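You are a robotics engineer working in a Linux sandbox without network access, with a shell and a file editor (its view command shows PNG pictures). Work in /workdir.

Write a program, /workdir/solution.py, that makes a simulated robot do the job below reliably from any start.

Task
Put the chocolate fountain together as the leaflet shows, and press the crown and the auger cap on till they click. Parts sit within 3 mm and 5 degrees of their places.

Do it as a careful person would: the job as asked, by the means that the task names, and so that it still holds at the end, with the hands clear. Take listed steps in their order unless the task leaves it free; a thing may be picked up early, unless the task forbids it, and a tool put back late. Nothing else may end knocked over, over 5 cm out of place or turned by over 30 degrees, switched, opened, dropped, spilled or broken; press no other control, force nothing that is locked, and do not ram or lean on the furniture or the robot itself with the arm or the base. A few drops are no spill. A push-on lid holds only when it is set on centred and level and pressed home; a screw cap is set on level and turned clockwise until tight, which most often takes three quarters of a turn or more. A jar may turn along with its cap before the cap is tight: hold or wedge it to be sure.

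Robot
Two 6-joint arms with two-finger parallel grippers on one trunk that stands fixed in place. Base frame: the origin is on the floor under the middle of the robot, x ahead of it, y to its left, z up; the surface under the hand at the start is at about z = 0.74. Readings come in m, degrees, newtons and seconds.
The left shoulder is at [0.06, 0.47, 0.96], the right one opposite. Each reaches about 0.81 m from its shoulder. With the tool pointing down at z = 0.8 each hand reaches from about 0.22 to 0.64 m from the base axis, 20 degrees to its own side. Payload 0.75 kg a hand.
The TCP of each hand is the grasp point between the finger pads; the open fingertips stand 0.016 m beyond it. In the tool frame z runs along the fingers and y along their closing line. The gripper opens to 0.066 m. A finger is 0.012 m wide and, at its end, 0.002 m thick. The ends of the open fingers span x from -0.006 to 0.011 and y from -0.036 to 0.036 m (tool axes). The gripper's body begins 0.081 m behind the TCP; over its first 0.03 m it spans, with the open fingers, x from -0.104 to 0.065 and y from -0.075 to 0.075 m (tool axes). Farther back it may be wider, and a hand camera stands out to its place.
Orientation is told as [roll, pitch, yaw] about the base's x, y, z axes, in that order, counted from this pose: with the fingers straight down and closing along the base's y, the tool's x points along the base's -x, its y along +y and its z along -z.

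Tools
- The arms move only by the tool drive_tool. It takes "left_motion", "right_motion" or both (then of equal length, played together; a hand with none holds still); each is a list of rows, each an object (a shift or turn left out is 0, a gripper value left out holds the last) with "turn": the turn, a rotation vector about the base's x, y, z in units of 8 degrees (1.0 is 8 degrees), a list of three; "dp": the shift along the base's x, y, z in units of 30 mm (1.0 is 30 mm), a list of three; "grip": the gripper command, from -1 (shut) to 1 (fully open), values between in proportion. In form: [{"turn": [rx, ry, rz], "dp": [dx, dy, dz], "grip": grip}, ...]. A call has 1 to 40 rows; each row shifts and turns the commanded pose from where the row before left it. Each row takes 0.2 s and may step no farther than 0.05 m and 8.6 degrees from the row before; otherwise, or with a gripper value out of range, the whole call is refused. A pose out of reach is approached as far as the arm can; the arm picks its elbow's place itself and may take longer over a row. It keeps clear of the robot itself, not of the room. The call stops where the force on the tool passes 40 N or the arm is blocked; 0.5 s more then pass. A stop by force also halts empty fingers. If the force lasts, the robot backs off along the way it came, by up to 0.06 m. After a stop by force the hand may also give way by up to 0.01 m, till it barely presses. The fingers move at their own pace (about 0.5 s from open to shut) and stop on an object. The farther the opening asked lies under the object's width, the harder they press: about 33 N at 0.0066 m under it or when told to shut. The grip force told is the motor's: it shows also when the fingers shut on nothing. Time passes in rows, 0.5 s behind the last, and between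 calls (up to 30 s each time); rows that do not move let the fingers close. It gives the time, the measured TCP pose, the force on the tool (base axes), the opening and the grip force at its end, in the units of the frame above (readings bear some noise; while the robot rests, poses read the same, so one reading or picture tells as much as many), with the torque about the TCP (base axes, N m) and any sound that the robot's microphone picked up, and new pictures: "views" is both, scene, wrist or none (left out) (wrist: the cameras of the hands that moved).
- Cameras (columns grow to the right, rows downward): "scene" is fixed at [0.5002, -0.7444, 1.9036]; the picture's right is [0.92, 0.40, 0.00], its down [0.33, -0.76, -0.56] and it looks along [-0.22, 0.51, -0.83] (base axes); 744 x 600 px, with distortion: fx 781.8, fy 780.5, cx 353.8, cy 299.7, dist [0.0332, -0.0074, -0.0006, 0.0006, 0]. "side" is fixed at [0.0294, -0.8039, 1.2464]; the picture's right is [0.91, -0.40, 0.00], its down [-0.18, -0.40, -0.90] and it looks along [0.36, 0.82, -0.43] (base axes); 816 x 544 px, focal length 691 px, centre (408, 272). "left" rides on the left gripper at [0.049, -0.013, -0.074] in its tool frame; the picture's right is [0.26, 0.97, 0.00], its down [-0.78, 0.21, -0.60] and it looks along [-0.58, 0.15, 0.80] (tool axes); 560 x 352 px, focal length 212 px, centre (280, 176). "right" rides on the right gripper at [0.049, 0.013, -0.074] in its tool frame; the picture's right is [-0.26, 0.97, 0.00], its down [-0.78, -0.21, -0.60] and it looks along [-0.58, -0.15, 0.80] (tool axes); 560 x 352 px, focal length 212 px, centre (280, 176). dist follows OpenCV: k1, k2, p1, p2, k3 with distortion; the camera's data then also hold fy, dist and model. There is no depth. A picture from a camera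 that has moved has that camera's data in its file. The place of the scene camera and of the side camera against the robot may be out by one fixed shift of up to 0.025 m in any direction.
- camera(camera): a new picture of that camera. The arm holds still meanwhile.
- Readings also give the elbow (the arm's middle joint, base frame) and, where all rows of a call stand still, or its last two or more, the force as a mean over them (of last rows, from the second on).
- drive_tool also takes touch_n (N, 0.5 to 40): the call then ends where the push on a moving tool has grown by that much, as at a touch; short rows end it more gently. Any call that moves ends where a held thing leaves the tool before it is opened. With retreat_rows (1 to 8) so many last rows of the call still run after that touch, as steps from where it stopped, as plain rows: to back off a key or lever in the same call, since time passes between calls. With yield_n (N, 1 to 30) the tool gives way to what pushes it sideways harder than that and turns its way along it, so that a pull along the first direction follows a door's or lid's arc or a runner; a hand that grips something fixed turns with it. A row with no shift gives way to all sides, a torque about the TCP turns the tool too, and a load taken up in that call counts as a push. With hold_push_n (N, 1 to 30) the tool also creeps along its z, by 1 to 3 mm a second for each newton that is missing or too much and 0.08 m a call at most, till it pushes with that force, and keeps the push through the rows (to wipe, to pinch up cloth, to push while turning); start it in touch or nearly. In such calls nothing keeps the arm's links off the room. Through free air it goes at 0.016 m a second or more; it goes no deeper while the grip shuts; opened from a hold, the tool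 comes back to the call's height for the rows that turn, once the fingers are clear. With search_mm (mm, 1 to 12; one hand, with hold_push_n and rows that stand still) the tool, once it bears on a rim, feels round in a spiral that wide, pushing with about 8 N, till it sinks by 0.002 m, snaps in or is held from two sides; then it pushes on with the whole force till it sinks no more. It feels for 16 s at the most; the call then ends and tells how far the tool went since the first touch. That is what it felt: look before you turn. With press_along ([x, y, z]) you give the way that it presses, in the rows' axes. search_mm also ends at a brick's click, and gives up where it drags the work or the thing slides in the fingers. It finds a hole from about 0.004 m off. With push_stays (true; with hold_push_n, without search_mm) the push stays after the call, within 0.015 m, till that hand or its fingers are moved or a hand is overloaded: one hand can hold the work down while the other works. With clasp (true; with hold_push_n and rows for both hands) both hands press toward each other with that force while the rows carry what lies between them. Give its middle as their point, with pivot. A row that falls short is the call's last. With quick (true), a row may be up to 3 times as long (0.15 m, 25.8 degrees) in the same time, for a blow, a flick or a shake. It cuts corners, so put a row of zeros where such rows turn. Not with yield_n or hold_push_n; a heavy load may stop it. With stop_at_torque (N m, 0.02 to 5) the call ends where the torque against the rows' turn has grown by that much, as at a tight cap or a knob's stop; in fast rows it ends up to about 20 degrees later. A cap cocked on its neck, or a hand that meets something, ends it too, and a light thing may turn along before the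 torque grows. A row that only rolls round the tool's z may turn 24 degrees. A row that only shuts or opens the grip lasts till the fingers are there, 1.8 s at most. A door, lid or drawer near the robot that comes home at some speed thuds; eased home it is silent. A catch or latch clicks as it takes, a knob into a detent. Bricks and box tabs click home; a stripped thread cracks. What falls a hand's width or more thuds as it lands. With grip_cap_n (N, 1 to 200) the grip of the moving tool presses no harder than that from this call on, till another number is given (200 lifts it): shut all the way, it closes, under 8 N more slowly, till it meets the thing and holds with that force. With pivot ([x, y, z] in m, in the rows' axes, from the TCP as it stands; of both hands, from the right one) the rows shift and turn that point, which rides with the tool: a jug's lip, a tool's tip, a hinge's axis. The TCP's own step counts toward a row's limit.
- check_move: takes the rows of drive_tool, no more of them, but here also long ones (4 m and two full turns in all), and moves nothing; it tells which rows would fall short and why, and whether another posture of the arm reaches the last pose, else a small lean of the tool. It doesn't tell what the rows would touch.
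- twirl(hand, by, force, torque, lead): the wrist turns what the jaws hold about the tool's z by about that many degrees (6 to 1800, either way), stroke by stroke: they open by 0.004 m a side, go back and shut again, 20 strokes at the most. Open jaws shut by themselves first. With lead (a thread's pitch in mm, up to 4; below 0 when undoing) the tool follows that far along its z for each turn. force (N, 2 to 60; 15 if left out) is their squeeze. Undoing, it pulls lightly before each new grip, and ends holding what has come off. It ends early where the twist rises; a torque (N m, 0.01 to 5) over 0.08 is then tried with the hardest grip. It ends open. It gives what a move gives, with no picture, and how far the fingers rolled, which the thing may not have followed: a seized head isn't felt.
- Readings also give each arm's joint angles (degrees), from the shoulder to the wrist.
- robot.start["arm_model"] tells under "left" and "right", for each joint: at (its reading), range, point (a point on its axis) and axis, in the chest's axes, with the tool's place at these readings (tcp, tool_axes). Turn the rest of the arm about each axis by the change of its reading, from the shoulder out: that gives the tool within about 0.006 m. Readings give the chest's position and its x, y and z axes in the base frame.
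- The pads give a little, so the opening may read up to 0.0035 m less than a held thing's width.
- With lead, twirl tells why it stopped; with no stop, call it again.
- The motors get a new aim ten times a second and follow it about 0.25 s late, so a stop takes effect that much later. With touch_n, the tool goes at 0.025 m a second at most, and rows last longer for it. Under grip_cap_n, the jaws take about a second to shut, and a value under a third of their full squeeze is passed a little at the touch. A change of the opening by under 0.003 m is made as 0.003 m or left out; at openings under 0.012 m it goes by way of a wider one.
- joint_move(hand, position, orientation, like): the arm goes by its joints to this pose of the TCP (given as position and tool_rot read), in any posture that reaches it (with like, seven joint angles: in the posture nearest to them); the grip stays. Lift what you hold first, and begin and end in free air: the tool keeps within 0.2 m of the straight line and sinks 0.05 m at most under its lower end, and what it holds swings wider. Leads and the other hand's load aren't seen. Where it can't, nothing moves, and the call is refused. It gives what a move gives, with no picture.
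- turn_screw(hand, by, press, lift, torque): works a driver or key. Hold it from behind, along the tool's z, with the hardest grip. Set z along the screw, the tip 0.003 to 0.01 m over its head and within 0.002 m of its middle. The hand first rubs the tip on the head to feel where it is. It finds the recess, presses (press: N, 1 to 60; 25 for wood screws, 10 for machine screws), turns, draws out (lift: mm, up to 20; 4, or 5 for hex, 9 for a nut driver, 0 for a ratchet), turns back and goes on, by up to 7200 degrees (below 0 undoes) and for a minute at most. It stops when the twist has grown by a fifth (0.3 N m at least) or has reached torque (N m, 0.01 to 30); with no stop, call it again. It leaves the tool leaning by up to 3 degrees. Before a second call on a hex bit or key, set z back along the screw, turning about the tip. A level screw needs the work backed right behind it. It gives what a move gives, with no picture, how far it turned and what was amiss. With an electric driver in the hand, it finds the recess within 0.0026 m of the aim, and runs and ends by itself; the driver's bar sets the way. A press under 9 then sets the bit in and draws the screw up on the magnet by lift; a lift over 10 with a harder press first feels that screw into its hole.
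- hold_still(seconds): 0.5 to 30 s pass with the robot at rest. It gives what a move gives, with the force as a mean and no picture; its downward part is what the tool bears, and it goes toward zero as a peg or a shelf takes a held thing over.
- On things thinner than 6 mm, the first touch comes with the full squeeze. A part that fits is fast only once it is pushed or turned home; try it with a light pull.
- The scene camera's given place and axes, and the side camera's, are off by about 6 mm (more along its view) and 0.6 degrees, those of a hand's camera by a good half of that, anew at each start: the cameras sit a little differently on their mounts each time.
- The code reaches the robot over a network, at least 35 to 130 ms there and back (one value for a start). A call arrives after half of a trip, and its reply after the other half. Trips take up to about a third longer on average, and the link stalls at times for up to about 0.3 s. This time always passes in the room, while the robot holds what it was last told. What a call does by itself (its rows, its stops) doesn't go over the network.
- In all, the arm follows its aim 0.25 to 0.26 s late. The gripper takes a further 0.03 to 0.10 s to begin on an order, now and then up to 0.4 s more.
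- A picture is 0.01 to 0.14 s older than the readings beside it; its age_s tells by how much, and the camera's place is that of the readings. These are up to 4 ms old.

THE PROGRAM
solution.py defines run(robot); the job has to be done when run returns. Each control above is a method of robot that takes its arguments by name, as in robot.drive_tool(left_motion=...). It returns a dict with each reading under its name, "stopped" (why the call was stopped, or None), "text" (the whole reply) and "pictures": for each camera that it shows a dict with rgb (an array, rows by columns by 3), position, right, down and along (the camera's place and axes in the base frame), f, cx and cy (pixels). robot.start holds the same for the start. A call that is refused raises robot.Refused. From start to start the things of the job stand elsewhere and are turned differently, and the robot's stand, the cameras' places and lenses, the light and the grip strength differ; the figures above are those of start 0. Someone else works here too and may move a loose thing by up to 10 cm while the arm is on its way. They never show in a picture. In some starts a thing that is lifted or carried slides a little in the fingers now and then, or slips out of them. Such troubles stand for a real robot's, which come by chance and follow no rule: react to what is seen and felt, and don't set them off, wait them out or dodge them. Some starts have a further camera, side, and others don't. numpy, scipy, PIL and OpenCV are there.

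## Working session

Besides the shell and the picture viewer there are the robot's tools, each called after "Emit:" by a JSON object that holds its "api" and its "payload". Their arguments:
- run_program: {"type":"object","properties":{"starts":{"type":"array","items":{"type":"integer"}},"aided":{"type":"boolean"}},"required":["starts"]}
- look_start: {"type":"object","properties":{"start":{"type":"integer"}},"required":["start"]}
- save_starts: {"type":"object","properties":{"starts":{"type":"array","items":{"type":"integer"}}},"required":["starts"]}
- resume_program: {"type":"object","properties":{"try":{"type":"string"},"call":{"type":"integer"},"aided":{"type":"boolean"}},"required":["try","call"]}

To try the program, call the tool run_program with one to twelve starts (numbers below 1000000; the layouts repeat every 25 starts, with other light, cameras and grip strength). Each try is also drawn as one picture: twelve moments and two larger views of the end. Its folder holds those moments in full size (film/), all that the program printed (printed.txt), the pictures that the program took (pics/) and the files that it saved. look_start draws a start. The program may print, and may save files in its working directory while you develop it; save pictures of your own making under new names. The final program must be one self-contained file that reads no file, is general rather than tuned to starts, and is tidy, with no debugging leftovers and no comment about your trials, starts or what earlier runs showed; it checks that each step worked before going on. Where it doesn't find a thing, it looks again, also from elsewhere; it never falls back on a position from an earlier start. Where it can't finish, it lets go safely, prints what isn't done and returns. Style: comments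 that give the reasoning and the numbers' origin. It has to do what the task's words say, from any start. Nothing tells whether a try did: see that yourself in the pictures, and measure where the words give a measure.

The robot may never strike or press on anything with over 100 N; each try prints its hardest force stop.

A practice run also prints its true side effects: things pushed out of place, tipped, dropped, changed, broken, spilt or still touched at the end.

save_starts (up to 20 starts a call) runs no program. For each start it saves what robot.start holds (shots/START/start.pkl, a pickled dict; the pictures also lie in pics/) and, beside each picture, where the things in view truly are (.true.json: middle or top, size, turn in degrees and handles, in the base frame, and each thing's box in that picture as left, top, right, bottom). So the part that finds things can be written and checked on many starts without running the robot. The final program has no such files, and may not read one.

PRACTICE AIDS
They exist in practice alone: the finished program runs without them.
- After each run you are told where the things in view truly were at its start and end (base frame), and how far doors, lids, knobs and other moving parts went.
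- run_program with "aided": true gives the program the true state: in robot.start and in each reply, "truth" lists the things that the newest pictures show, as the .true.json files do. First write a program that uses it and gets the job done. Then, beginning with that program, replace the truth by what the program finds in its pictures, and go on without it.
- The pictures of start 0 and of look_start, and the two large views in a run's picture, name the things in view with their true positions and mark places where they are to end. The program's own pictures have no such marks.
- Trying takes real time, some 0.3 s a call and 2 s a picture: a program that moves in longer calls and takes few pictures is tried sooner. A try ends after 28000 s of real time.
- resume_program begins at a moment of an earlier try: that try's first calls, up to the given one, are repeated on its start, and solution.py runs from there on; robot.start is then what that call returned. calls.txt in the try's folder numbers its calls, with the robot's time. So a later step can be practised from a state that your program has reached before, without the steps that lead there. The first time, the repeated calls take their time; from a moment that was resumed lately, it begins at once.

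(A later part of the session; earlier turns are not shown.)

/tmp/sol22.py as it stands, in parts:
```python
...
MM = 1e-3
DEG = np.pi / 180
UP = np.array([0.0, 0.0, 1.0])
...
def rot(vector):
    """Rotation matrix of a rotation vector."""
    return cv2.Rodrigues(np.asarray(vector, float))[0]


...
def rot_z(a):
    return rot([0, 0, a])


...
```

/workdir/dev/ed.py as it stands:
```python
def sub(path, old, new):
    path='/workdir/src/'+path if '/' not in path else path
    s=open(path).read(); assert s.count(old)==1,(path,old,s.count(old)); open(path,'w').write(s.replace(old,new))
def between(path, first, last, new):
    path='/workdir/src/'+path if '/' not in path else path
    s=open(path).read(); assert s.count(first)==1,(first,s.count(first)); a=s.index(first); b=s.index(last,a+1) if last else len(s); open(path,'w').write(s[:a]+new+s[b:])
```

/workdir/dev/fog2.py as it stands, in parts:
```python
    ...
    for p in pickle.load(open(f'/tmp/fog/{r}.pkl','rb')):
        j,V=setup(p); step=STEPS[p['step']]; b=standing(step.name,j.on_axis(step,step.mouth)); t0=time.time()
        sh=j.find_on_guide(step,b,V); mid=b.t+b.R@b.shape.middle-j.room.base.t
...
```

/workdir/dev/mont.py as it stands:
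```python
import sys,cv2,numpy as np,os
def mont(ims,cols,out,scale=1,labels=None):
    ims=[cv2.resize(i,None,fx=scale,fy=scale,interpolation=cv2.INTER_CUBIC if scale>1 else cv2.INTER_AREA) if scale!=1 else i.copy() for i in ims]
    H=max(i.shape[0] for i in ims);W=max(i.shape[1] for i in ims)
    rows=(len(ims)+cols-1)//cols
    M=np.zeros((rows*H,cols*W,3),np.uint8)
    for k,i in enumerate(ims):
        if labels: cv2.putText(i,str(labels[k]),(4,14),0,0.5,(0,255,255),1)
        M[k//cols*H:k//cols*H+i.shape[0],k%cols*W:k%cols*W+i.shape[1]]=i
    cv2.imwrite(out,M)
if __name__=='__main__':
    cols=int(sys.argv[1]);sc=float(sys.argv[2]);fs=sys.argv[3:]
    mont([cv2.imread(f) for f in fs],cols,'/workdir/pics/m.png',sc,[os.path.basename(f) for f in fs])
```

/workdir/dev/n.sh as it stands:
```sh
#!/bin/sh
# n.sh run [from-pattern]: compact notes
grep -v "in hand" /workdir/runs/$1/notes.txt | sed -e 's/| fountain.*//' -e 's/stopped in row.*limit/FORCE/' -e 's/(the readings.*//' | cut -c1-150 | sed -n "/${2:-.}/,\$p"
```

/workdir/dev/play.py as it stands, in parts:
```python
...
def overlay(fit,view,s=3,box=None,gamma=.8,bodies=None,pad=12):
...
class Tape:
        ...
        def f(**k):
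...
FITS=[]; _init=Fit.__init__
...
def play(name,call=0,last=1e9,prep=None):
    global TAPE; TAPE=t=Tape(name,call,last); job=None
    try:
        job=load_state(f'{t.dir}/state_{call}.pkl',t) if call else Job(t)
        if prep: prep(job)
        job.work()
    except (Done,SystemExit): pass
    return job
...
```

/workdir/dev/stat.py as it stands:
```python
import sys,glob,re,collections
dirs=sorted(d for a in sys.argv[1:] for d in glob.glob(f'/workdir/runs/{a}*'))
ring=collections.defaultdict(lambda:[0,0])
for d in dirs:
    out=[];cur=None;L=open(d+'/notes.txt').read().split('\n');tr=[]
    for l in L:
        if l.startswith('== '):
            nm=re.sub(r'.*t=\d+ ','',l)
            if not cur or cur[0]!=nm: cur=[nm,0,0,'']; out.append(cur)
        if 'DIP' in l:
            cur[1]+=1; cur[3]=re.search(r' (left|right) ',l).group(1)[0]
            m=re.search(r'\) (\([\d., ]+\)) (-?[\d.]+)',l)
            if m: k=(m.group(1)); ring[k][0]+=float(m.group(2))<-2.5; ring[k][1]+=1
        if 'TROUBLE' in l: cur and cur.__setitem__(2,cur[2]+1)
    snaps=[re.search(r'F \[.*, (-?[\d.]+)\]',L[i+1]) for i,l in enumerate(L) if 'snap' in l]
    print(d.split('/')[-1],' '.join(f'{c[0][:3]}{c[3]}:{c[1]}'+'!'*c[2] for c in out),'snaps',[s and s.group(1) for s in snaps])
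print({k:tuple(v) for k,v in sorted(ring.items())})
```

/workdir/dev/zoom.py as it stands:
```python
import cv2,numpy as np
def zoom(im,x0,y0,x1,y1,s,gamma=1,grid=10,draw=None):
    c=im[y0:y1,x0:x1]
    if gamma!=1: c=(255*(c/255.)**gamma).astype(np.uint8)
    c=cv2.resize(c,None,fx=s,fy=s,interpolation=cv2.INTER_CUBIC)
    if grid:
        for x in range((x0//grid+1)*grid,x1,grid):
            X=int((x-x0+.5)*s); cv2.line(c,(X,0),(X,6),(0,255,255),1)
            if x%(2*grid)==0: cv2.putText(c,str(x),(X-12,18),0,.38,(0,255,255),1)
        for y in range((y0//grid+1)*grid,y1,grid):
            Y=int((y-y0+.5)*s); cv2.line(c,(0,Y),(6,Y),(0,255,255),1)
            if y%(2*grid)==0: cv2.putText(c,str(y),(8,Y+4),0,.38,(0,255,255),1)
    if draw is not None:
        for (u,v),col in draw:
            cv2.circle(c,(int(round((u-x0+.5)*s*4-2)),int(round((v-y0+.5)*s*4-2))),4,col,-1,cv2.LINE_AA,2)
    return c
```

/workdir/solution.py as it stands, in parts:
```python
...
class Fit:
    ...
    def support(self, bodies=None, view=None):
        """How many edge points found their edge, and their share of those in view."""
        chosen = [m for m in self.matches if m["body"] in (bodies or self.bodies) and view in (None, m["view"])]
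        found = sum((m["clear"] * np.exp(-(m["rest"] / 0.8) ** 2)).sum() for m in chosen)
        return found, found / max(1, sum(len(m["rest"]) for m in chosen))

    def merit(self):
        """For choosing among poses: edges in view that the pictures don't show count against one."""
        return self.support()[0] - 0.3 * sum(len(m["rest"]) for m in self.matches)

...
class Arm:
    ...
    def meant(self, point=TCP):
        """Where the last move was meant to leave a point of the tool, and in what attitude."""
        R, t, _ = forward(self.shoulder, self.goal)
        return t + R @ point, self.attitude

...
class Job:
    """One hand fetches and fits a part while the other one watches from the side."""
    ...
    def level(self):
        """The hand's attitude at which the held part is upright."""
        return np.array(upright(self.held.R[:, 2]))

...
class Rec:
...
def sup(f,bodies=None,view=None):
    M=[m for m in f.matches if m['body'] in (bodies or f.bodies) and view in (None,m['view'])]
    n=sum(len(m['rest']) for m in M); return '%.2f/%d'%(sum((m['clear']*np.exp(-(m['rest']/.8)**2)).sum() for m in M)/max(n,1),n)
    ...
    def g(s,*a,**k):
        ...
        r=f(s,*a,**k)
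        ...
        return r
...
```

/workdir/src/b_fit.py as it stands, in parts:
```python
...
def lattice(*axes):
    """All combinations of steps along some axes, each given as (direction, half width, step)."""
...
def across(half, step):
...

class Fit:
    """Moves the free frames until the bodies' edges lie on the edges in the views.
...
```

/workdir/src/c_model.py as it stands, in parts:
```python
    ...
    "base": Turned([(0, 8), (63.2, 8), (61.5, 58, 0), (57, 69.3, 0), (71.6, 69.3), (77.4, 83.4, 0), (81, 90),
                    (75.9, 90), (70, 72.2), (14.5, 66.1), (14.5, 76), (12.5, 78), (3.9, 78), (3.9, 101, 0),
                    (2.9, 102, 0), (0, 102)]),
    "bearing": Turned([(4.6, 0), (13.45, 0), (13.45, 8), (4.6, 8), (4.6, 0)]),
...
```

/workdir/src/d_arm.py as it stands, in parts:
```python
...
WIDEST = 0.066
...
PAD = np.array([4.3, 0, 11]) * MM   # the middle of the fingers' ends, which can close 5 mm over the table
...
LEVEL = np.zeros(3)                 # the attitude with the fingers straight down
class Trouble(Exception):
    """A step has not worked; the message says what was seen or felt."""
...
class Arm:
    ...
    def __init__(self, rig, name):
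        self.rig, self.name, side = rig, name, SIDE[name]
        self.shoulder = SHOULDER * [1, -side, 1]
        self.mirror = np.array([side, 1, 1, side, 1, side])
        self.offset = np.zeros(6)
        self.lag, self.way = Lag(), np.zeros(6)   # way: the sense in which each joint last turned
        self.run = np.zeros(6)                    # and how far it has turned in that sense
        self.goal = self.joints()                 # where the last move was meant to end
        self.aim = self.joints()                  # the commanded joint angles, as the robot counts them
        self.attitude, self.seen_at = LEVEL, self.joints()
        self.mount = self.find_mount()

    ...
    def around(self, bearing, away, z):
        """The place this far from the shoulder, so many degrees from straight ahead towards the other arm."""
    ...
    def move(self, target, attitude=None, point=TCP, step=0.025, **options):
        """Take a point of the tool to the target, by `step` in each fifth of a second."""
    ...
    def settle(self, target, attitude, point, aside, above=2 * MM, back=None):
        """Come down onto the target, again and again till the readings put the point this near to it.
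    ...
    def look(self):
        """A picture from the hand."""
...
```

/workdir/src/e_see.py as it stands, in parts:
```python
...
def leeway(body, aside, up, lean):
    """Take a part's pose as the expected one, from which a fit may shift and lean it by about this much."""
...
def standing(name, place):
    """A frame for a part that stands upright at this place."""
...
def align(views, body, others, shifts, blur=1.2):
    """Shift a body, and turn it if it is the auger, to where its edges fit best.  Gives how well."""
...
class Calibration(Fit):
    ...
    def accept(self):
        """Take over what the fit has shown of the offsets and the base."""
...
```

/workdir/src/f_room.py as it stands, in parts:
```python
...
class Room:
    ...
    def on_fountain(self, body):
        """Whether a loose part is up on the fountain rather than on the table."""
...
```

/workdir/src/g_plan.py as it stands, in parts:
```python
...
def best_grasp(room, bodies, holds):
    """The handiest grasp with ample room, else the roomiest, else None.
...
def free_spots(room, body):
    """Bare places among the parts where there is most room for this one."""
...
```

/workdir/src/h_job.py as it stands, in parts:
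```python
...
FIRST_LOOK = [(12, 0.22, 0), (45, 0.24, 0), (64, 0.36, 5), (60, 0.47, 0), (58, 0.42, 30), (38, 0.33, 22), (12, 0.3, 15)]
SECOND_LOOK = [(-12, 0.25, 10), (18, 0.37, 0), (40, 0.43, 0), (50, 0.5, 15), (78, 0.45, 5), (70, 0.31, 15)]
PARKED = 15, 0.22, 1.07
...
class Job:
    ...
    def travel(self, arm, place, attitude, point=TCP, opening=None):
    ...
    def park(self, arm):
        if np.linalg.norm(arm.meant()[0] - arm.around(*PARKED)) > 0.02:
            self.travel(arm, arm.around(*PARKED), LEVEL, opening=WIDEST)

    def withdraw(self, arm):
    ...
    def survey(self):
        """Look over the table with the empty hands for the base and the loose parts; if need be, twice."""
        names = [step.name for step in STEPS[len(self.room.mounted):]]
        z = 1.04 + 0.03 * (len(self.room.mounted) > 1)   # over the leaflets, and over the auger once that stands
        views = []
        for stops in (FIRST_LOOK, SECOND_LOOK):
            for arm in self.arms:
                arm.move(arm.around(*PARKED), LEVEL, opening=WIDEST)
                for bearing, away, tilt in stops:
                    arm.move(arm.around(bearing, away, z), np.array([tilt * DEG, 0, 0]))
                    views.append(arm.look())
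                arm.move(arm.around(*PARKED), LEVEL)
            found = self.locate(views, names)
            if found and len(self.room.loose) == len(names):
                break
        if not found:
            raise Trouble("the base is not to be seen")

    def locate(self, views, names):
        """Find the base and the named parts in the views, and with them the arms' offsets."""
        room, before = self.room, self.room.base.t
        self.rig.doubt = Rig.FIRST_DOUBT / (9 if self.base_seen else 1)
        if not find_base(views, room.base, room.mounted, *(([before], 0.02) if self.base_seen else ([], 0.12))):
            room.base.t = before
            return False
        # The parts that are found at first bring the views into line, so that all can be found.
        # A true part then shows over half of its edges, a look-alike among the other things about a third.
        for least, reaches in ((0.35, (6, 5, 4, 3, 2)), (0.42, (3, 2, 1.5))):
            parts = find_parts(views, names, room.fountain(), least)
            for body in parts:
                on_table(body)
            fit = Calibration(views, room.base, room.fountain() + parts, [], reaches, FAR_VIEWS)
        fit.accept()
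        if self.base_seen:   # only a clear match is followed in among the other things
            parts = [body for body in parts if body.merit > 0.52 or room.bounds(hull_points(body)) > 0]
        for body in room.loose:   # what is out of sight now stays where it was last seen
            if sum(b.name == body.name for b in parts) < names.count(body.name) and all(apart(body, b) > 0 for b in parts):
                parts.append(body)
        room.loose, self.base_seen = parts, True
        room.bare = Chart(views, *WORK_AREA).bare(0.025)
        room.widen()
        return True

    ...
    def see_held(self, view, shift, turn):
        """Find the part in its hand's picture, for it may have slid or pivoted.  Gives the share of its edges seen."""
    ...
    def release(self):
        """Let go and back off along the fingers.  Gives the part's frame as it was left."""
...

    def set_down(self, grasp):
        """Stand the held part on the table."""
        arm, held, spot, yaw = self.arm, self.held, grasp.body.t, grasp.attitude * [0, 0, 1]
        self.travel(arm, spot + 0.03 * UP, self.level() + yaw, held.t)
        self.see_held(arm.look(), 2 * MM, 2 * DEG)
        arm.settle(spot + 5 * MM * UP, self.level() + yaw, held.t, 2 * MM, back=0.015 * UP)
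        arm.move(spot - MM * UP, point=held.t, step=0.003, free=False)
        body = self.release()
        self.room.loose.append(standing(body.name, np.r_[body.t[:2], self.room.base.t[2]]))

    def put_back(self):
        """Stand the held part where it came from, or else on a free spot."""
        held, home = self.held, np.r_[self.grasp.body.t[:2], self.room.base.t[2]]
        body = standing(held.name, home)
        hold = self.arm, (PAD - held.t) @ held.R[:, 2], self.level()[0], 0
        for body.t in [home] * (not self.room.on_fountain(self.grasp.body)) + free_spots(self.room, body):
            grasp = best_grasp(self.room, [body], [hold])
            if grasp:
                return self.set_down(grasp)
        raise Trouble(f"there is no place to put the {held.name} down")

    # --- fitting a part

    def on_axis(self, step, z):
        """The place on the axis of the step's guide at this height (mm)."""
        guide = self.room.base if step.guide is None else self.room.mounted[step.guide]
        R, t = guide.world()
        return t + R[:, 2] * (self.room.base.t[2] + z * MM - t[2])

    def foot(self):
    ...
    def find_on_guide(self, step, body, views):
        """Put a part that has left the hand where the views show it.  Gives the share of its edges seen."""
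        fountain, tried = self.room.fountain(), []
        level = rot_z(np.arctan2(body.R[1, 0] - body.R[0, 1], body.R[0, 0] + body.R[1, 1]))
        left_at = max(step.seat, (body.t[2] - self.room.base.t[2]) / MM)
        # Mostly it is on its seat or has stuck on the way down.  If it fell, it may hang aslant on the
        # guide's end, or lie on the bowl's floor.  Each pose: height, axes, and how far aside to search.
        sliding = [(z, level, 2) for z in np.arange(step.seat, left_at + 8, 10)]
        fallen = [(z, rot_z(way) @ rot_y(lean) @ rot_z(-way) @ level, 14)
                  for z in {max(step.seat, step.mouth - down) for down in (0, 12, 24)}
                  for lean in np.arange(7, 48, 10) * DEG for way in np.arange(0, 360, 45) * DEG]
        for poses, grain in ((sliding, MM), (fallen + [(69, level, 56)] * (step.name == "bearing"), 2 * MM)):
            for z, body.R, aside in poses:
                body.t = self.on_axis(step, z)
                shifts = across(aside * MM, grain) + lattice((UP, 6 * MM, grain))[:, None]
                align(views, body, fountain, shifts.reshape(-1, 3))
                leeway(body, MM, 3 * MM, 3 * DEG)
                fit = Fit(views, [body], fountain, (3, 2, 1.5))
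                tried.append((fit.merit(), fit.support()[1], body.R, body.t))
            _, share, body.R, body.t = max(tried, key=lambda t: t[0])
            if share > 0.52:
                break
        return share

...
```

```bash
cd /workdir; python dev/stat.py 024 025 026 027 028 | sed 's/snaps.*//' | cut -c1-150; f(){ echo "#### $1"; sh dev/n.sh 028_start$1 "$2" | cut -c1-150 | head -$3; }; f 57 "call .* spacer" 45
```

```text
024_start1 bear:1 augl:1 towr:1 larr:1 spal:1 medr:1 spar:1 smal:1 cror:1 capr:1 
024_start10 beal:1 augl:1 towl:1 larr:1 spar:1 medr:1 spal:1 smal:1 cror:1 capl:2 
024_start11 beal:1 augl:1 towl:1 larr:1 spar:1 medr:1 spal:1 smal:1! cror:1 capl:1 
024_start12 bear:1 augl:1 towl:1 larr:1 spal:1 medr:1 spar:1 smal:1 cror:1 capl:1 
024_start13 beal:1 augr:1 towl:1 larr:1!! spar:1 medr:1 spal:1 smal:1 cror:1 capr:1 
024_start14 beal:1 augl:1 towl:1 larr:1 spal:1 medr:1! spar:1 smal:1 cror:1 capr:1 
024_start15 bear:2 augr:1 towr:1 larr:1 spar:1 medr:1 spar:1 smar:1 cror:1 capr:1 
024_start4 beal:1 augl:1 towl:1 larr:1 spal:1 medr:1 spar:1 smal:1 cror:1 capr:1 
024_start5 beal:1 augl:1 towl:1 larr:1 spal:1 medr:1 spar:1 smar:1 cror:1 cap:0!!!!!! 
024_start6 bear:1 augl:1 towl:1 larr:1 spal:1 medr:1 spar:1 smal:1 cror:1 capr:1 
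024_start7 beal:1 augl:1 towl:1 larr:1 spal:1 medr:1 spar:1 smal:1 cror:1 capl:1 
024_start9 bear:1 augr:1 towl:1!!!!!! 
025_start16 beal:1 augl:1 towl:1!!!!!!!! 
025_start17 bear:1 augl:1 towl:1!!!!!!!! 
025_start18 beal:1 augl:1 towl:1 larr:1 spar:1 medr:1! spal:1 smal:1 cror:1 capr:1 
025_start19 beal:1!!!!!!!!! 
025_start20 beal:2 augl:1 towl:2! larr:1 spal:1! medr:1 spar:1 smal:1 cror:1! capr:1 
025_start21 beal:1 augl:1 towl:1 larr:1 spal:1 medr:1 spar:1 smal:1 cror:2 capl:1! 
025_start22 beal:1 augr:1 towl:1 larr:1 spar:1 medr:1 spa:0!!!!!!!! 
025_start23 beal:1 aug:0!!!!!!!! 
025_start24 beal:1 augl:1 towr:1!!!!!!!! 
025_start25 beal:2 augr:1 towl:3!!!!!!! larr:1 spar:1! medr:1 spal:1 smal:1 cror:1 capr:1 
025_start5 beal:3 augl:1!!! towl:4 larr:1 spal:1!!! medr:1 spar:1 smar:1 cror:1 capr:1 
025_start9 bear:1 augr:1 towl:1 larr:1 spal:1 medr:1 spar:1 smal:1!! cror:1 capr:1 
026_start16 beal:1 augl:1 towl:1 larr:1 spal:1! medr:1 spar:1 smal:1 cror:3 capl:1 
026_start17 bear:1 augl:2 towl:1 larr:1 spal:1 medr:1 spar:1 smal:1 cror:1 capr:1 
026_start19 beal:1 augr:1 towl:1 larr:1 spal:1 medr:1 spar:1 smal:1 cro:0!!!!!!!! 
026_start21 beal:1!!! augl:1 towl:1 larr:1 spar:1! medr:1 spal:2 smal:1 cror:1 capl:1 
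026_start22 beal:1 augr:1 towl:1 larr:1 spar:1 medr:1 spal:1 smal:1 cror:1 capl:1 
026_start23 beal:1 augl:1 towl:1 larr:1 spal:1 medr:1 spal:1 smal:1 cror:1 cap:0!!!!!!!! 
026_start24 beal:2 augl:1 towr:1!! larr:1 spar:1 medr:1 spal:1 smal:1 cror:1 capl:1 
026_start29 beal:1 augl:1 towl:1 larr:1 spal:1 medr:1 spar:1 smal:1 cror:1 capl:1 
026_start30 beal:1 augl:1! towl:1 larr:1 spar:1 medr:1 spal:1 smar:1 cror:1 capr:1 
026_start34 bear:1 augr:1 towl:1 larr:1 spal:1 medr:1 spar:1 smal:1 cror:1 capr:1 
026_start45 beal:3 augl:1 towl:1 larr:1 spal:1 medr:1 spar:1 smal:1 cror:1 capr:1 
026_start50 beal:1! augr:1 towl:1 larr:1 spar:1 medr:1 spal:1 smal:1 cror:1 capr:1 
027_start27 beal:1 augl:1 tow:0! lar:0! spar:4!!!!!!!!!! 
027_start46 beal:1 augl:1 tow:0! larr:1!! spa:0! medr:1!! spa:0!!!!!!!!! 
027_start49 beal:2 augl:1 tow:0! lar:0!!!!!!!! 
027_start55 beal:1 augl:1 tow:0! larr:1!! spa:0!!!!!!!!! 
028_start27 beal:1 augl:1 towl:1 larr:1 spar:1! medr:1 spa:0!!!! 
028_start30 bea:0!!!! 
028_start44 bea:0! augl:1 towl:1 larr:1 spal:1! medr:1 spal:1!! smal:1 cro:0! cap:0!!!!!! 
028_start48 bea:0!!!! 
028_start49 beal:1 augl:1 towr:1 larr:1 spal:1! medr:1! spa:0!!!! 
028_start56 bea:0! augl:1 towl:1 larr:1 spa:0! medr:1 spar:1 smal:1 cro:0! cap:0! 
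028_start57 beal:2 augl:1 towl:1 larr:1 spa:0!!!!! 
028_start58 bea:0! augl:1 towl:1 larr:1 spal:1! medr:1 spa:0! smal:1 cro:0!! cap:0! 
{}
#### 57
== [call 204] t=306 spacer
  pick spacer left 8.5 [35.0, 0.0, 0.0] room 17.8 at [309.3, 173.2, 740.0]
  hover moved [-0.6, -0.8, -0.4] 0.76/196
    settle z 14 x1 [0.2, -0.4, -0.0]
    down z 8 [-0.5, -0.0, -0.3] F [-2.5, 3.0, 3.9]
    lowering gap 6.699999809265137 [34.0, 0.0, 0.0]
  see  [-2.5, -1.4, 274.3] [-0.3, 0.0] true [-3.0, -1.0, 274.0] tilt 1 0.75/258 0.74/64 
    settle z 269 x3 [0.7, 0.7, 0.5]
  DROPPED 1 0.0 true [3.0, 7.0, 227.0] tilt 41
  TROUBLE test drop 0.73/695
-- recover [call 231]
  locate True 14 views 0.76/5384 base [428.4, 37.2, 739.8] [('sma', 0.85), ('cap', 0.83), ('med', 0.82), ('cro', 0.77), ('spa', 0.73)] offsets [[-0.8,
  locate True 26 views 0.77/9386 base [428.2, 36.8, 739.7] [('sma', 0.87), ('cap', 0.85), ('med', 0.79), ('spa', 0.75), ('cro', 0.7)] offsets [[-0.8, 
== [call 298] t=440 spacer
  see  
  released
  on guide 0.49 [0.6, 7.7, 227.4] [22.2, 0.9]
  see  [0.8, 7.3, 227.3] [21.3, 1.5] true [3.0, 7.0, 227.0] tilt 41 0.52/66 0.39/58 
  pick spacer right 8.5 [40.0, 0.0, -30.0] room 12.0 at [428.8, 44.1, 967.0]
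  TROUBLE the spacer is not where it was 0.15/184
-- recover [call 307]
  locate True 14 views 0.76/5369 base [428.4, 36.7, 739.7] [('sma', 0.85), ('cap', 0.84), ('med', 0.81), ('cro', 0.78), ('spa', 0.73)] offsets [[-0.8,
  locate True 26 views 0.77/9358 base [428.1, 36.7, 739.7] [('sma', 0.88), ('cap', 0.85), ('spa', 0.77), ('med', 0.76), ('cro', 0.71)] offsets [[-0.8,
== [call 373] t=564 spacer
  see  
  released
  on guide 0.48 [0.0, 0.3, 227.4] [29.2, 29.0]
  see  [0.4, 0.3, 226.9] [29.1, 28.6] true [3.0, 7.0, 227.0] tilt 41 0.39/85 0.51/110 
  pick spacer right 8.5 [30.0, 0.0, -15.0] room 17.0 at [428.3, 36.9, 966.5]
  hover moved [-1.7, 2.3, -1.0] 0.35/159
    settle z 238 x4 [1.1, 0.3, 1.9]
    down z 231 [1.6, -0.5, -0.8] F [-7.7, -10.5, -2.5]
  set down at [450.0, -160.0, 740.0]
    tight route -1000.0
  TROUBLE the right hand has no free way 0.18/365
-- recover [call 390]
  TROUBLE there is no place to put the spacer down 0.18/365
-- recover [call 395]
  TROUBLE there is no place to put the spacer down 0.18/365
  !! drive_tool None thud, thud
  !! joint_move None thud
```

```bash
cd /workdir; grep -A12 "call 373" runs/028_start57/notes.txt | grep "in hand"; cat > /tmp/a.py <<'E'
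import os; os.environ['SOL']='/workdir/runs/028_start57/solution.py'
exec(open('/workdir/dev/play.py').read())
_sd=Job.set_down
def sd(s,g): print('level',np.degrees(s.level()),s.held.R[:,2],s.held.t,'grasp',np.degrees(g.attitude),g.arm.name, s.arm.meant(s.held.t)); raise Done
Job.set_down=sd
j=play('028_start57',373,391)
F=[f for f in FITS if len(f.views)==1]
hov=max([f for f in F if f.call<F[-1].call],key=lambda f:f.support()[1]); h=max([f for f in F if f.call==F[-1].call],key=lambda f:f.merit())
mont([overlay(f,f.views[0],700,pad=40) for f in (hov,h)],2,'/workdir/pics/m.png',1,[sup(hov),sup(h)])
E
python /tmp/a.py;  f(){ echo "#### $1"; sh dev/n.sh 028_start$1 "$2" | cut -c1-150 | head -$3; }; f 44 "call .* cap" 45
```

```text
  in hand [-1.9, -0.8, -5.0] turn [0.9, -8.1, -4.9] 0.66 w 45.2
level [70.11534329 14.59084878  0.        ] [-0.91005147  0.23689544 -0.34012774] [ 0.0118746  -0.00212632  0.00643118] grasp [30.  0. 15.] right (array([0.42519604, 0.03687982, 1.01135132]), array([ 0.52359878,  0.        , -0.26179939]))
#### 44
== [call 856] t=1322 cap
  pick cap right 15.0 [15.0, 0.0, 105.0] room 12.6 at [239.9, -414.5, 740.0]
  hover moved [0.5, 1.1, 0.2] 0.80/56
    settle z 22 x1 [-0.7, -1.7, 0.9]
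    down z 15 [-0.9, -0.3, 1.0] F [-0.9, -0.4, 2.2]
    lowering gap 27.5 [14.0, 1.0, 0.0]
  see  [-1.2, 1.0, 269.8] [0.6, 0.5] true [-1.0, 0.0, 268.1] tilt 2 0.90/58 0.70/16 
    settle z 269 x1 [-0.0, -0.8, -1.6]
    settle z 270 x1 [-1.5, 1.2, 3.0]
  DROPPED 2 0.0 true [-9.0, 9.0, 242.1] tilt 83
  TROUBLE test drop 0.75/639
-- recover [call 876]
  locate True 14 views 0.71/4157 base [359.4, -28.2, 739.6] [] offsets [[0.2, -0.2, 0.3, 0.3, 0.8, 1.9], [0.7, 0.3, -0.4, -1.2, 0.3, -3.0]]
  locate True 26 views 0.71/7068 base [358.7, -28.5, 739.5] [] offsets [[0.2, -0.2, 0.3, 0.3, 0.7, 2.0], [0.7, 0.3, -0.3, -1.2, 0.3, -2.9]]
== [call 942] t=1458 cap
  see  
  released
  on guide 0.48 [-11.6, 6.0, 246.6] [24.1, 24.0]
  see  [-11.5, 5.9, 246.3] [23.3, 23.4] true [-9.0, 9.0, 242.1] tilt 83 0.52/33 0.45/34 
  pick cap left 15.0 [20.0, 0.0, 0.0] room 8.0 at [347.4, -22.5, 985.8]
  hover moved [-4.1, -6.1, 1.1] 0.29/52
    settle z 266 x1 [1.5, 0.9, -1.0]
    down z 259 [1.3, 0.9, -0.6] F [0.9, -1.1, 3.7]
  set down at [270.0, 120.0, 740.0]
    settle z 5 x5 [-2.3, 3.8, -0.8]
    down z -1 [-0.6, 4.3, 2.7] F [-1.7, 4.4, 16.3]
  pick cap left 15.0 [35.0, 0.0, -45.0] room 32.5 at [269.4, 124.3, 739.5]
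  hover moved [7.1, 6.9, 0.0] 0.43/58
    settle z 21 x2 [0.5, -0.4, -0.6]
    down z 15 [0.8, -0.1, 0.3] F [-4.4, 3.0, 3.0]
    lowering gap 22.600000381469727 [1.0, 0.0, 0.0]
    tight route -1000.0
  TROUBLE the left hand has no free way 0.29/42
-- recover [call 974]
  set down at [276.5, 131.2, 739.5]
    settle z 5 x5 [-1.2, -3.6, 0.9]
    down z -1 [-1.2, -2.2, 4.4] F [-4.7, 4.5, 20.2]
  locate True 14 views 0.71/4351 base [360.2, -27.9, 739.5] [('cap', 0.46)] offsets [[0.3, -0.2, 0.3, 0.3, 0.8, 1.9], [0.6, 0.3, -0.3, -1.2, 0.2, -2.9
== [call 1022] t=1596 cap
  pick cap left 15.0 [35.0, 0.0, -45.0] room 36.7 at [274.2, 127.3, 740.0]
  hover moved [2.5, 5.5, 1.0] 0.38/56
    settle z 22 x1 [-0.1, 0.5, -0.3]
    down z 16 [2.6, 0.9, -0.3] F [-4.5, 3.1, 3.4]
  TROUBLE the fingers didn't close well on the cap 0.38/56
-- recover [call 1027]
```

View /workdir/pics/m.png

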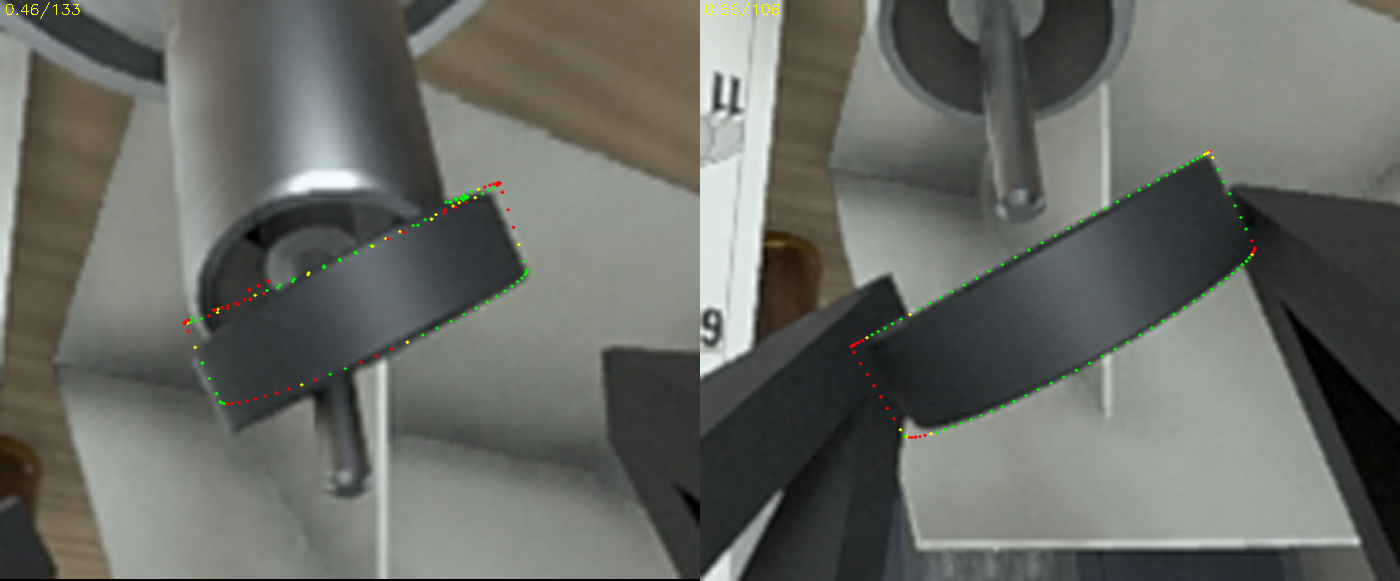

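```bash
cd /workdir; cat > /tmp/e.py <<'E'
from ed import *
sub('src/c_model.py','''(75.9, 90), (70, 72.2), (14.5, 66.1), (14.5, 76), (12.5, 78), (3.9, 78), (3.9, 101, 0),
                    (2.9, 102, 0), (0, 102)]),''','''(75.9, 90), (70, 72.2), (68, 66.1, 0), (14.5, 66.1), (14.5, 76), (12.5, 78), (3.9, 78),
                    (3.9, 101, 0), (2.9, 102, 0), (0, 102)]),''')
between('src/h_job.py','''        fallen = [(z, rot_z(way)''','''                fit = Fit(views, [body], fountain''','''        leans = [lean for lean in across(48 * DEG, 12 * DEG) if np.linalg.norm(lean) < 51 * DEG]
        fallen = [(z, rot(lean) @ level, 14) for z in {step.mouth, max(step.seat, step.mouth - 12)} for lean in leans]
        fallen += [(66, level, 56)] * (step.name == "bearing")
        for poses, grain, reaches in ((sliding, MM, (3, 2, 1.5)), (fallen, 2 * MM, (4, 4, 3, 2, 1.5))):
            for z, body.R, aside in poses:
                body.t = self.on_axis(step, z)
                shifts = across(aside * MM, grain) + lattice((UP, 6 * MM, grain))[:, None]
                align(views, body, fountain, shifts.reshape(-1, 3))
                leeway(body, grain, 3 * MM, 3 * DEG * grain / MM)
''')
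sub('src/h_job.py','fit = Fit(views, [body], fountain, (3, 2, 1.5))','fit = Fit(views, [body], fountain, reaches)')
between('src/h_job.py','''    def set_down(''','''    # --- fitting a part''','''    def set_down(self, grasp):
        """Stand the held part on the table; a low one that the hand can't hold upright there is left to tip flat."""
        arm, held, (tilt, _, yaw) = self.arm, self.held, grasp.attitude

        def attitude():
            return np.clip(self.level(), -0.4, [tilt + 8 * DEG, 0.4, 0]) + [0, 0, yaw]

        spot = grasp.body.t + held.shape.radius * np.sin(self.level()[0] - attitude()[0]) * UP
        self.travel(arm, spot + 0.03 * UP, attitude(), held.t)
        self.see_held(arm.look(), 2 * MM, 2 * DEG)
        arm.settle(spot + 5 * MM * UP, attitude(), held.t, 2 * MM, back=0.015 * UP)
        arm.move(spot - MM * UP, point=held.t, step=0.003, free=False)
        body = self.release()
        self.room.loose.append(standing(body.name, np.r_[body.t[:2], self.room.base.t[2]]))

    def put_back(self):
        """Stand the held part where it came from, or else on a free spot."""
        room, held = self.room, self.held
        body = standing(held.name, np.r_[self.grasp.body.t[:2], room.base.t[2]])
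        spots = [body.t] * (not room.on_fountain(self.grasp.body)) + free_spots(room, body)
        height = max(8 * MM, (PAD - held.t) @ held.R[:, 2])
        for tilt, body.t in product(np.linspace(self.level()[0], 0, 4), spots):
            grasp = best_grasp(room, [body], [(self.arm, height, tilt, 0)])
            if grasp:
                return self.set_down(grasp)
        raise Trouble(f"there is no place to put the {held.name} down")

''')
sub('src/h_job.py','''        views = []
        for stops in (FIRST_LOOK, SECOND_LOOK):''','''        views = []
        for arm in self.arms:   # the offsets change with the posture
            arm.offset = arm.survey_offset
        for stops in (FIRST_LOOK, SECOND_LOOK):''')
sub('src/h_job.py','''        fit.accept()
        if self.base_seen:   # only''','''        fit.accept()
        for arm in self.arms:
            arm.survey_offset = arm.offset
        if self.base_seen:   # only''')
sub('src/d_arm.py','''        self.offset = np.zeros(6)
''','''        self.offset = self.survey_offset = np.zeros(6)
''')
sub('src/h_job.py','''            self.travel(arm, arm.around(*PARKED), LEVEL, opening=WIDEST)
''','''            self.travel(arm, arm.around(*PARKED), LEVEL, opening=None if self.held and arm is self.arm else WIDEST)
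''')
E
PYTHONPATH=dev python /tmp/e.py; sh dev/build.sh; echo 028_start57 028_start27 028_start49 028_start44 028_start58 028_start56| sed 's/^//' > /tmp/l; sed -i 's/^Job.survey=stop; Job.press.*/Job.press=lambda s,step:stop(s); Job.survey=stop/' dev/fog.py; cat /tmp/l | xargs -P 2 -n 1 python dev/fog.py | grep -v "^Step"; sed -i 's/        j,V=setup(p); step/        if len(sys.argv)>1 and os.environ.get("HANG") and not any(t["tilt"]>8 and t["centre"][2]>.8 for t in p["truth"]): continue\n        j,V=setup(p); step/' dev/fog2.py; (HANG=1 python dev/fog2.py 028_start57 028_start27 028_start49 028_start58 > /tmp/o1.txt & HANG=1 python dev/fog2.py 028_start44 028_start56 027_start27 027_start46 027_start55 > /tmp/o2.txt; wait); cat /tmp/o1.txt /tmp/o2.txt
```

```text
028_start57 6
028_start27 9
028_start49 9
028_start58 10
028_start44 10
028_start56 10
028_start57 304 spacer      0.72 [3.3, 6.6, 234.3] tilt 40 true [([3.0, 7.0, 233.0], 41)] 5s
028_start57 379 spacer      0.76 [3.0, 6.8, 234.3] tilt 40 true [([3.0, 7.0, 233.0], 41)] 5s
028_start27 269 spacer      0.67 [-7.2, -1.5, 233.3] tilt 43 true [([-7.0, -2.0, 233.0], 44)] 4s
028_start27 448 spacer      0.72 [5.6, -1.5, 234.5] tilt 34 true [([5.0, -2.0, 234.0], 34), ([-1.0, 0.0, 142.0], 0)] 5s
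028_start27 520 spacer      0.75 [5.8, -1.7, 234.4] tilt 34 true [([5.0, -2.0, 234.0], 34), ([-1.0, 0.0, 142.0], 0)] 5s
028_start27 592 spacer      0.81 [5.7, -1.7, 234.7] tilt 34 true [([5.0, -2.0, 234.0], 34), ([-1.0, 0.0, 142.0], 0)] 5s
028_start49 335 spacer      0.70 [-4.5, 5.2, 235.0] tilt 37 true [([-3.0, 5.0, 234.0], 36)] 5s
028_start49 562 spacer      0.74 [-8.4, -3.0, 233.4] tilt 44 true [([-7.0, -3.0, 233.0], 44), ([0.0, 1.0, 142.0], 0)] 5s
028_start49 640 spacer      0.79 [-5.3, -5.0, 234.1] tilt 41 true [([-4.0, -6.0, 233.0], 41), ([1.0, -1.0, 142.0], 0)] 5s
028_start49 717 spacer      0.71 [-7.2, -4.9, 232.7] tilt 43 true [([-6.0, -6.0, 233.0], 42), ([1.0, -1.0, 142.0], 0)] 5s
028_start58 335 spacer      0.73 [-4.1, 1.5, 235.2] tilt 29 true [([-4.0, 1.0, 235.0], 29)] 5s
028_start44 427 spacer      0.66 [-1.3, -4.0, 234.5] tilt 31 true [([-2.0, -5.0, 234.0], 31)] 5s
028_start44 647 spacer      0.69 [-3.5, 6.1, 233.6] tilt 42 true [([-5.0, 6.0, 233.0], 43), ([0.0, -2.0, 142.0], 0)] 5s
028_start44 948 cap         0.51 [-7.6, 10.1, 254.8] tilt 27 true [([-9.0, 9.0, 252.0], 83)] 3s
027_start27 234 spacer      0.65 [-1.4, -8.0, 232.9] tilt 44 true [([-2.0, -8.0, 233.0], 44)] 6s
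027_start27 416 spacer      0.59 [-4.3, 11.9, 244.7] tilt 43 true [([0.0, 10.0, 245.0], 42), ([6.0, -3.0, 233.0], 39)] 6s
027_start46 205 large tier  0.51 [-7.3, -8.7, 241.3] tilt 33 true [([-6.0, -6.0, 242.0], 31)] 7s
027_start46 386 medium tier 0.75 [-7.3, -1.6, 242.4] tilt 27 true [([-7.0, -1.0, 243.0], 28)] 6s
027_start46 509 spacer      0.71 [-6.1, 5.0, 233.7] tilt 43 true [([1.0, 1.0, 142.0], 0), ([-5.0, 6.0, 233.0], 44)] 4s
027_start55 229 large tier  0.58 [4.4, 2.5, 240.0] tilt 29 true [([0.0, 8.0, 242.0], 28)] 7s
027_start55 369 spacer      0.70 [-1.4, 1.1, 234.8] tilt 22 true [([-2.0, 1.0, 235.0], 21)] 5s
```

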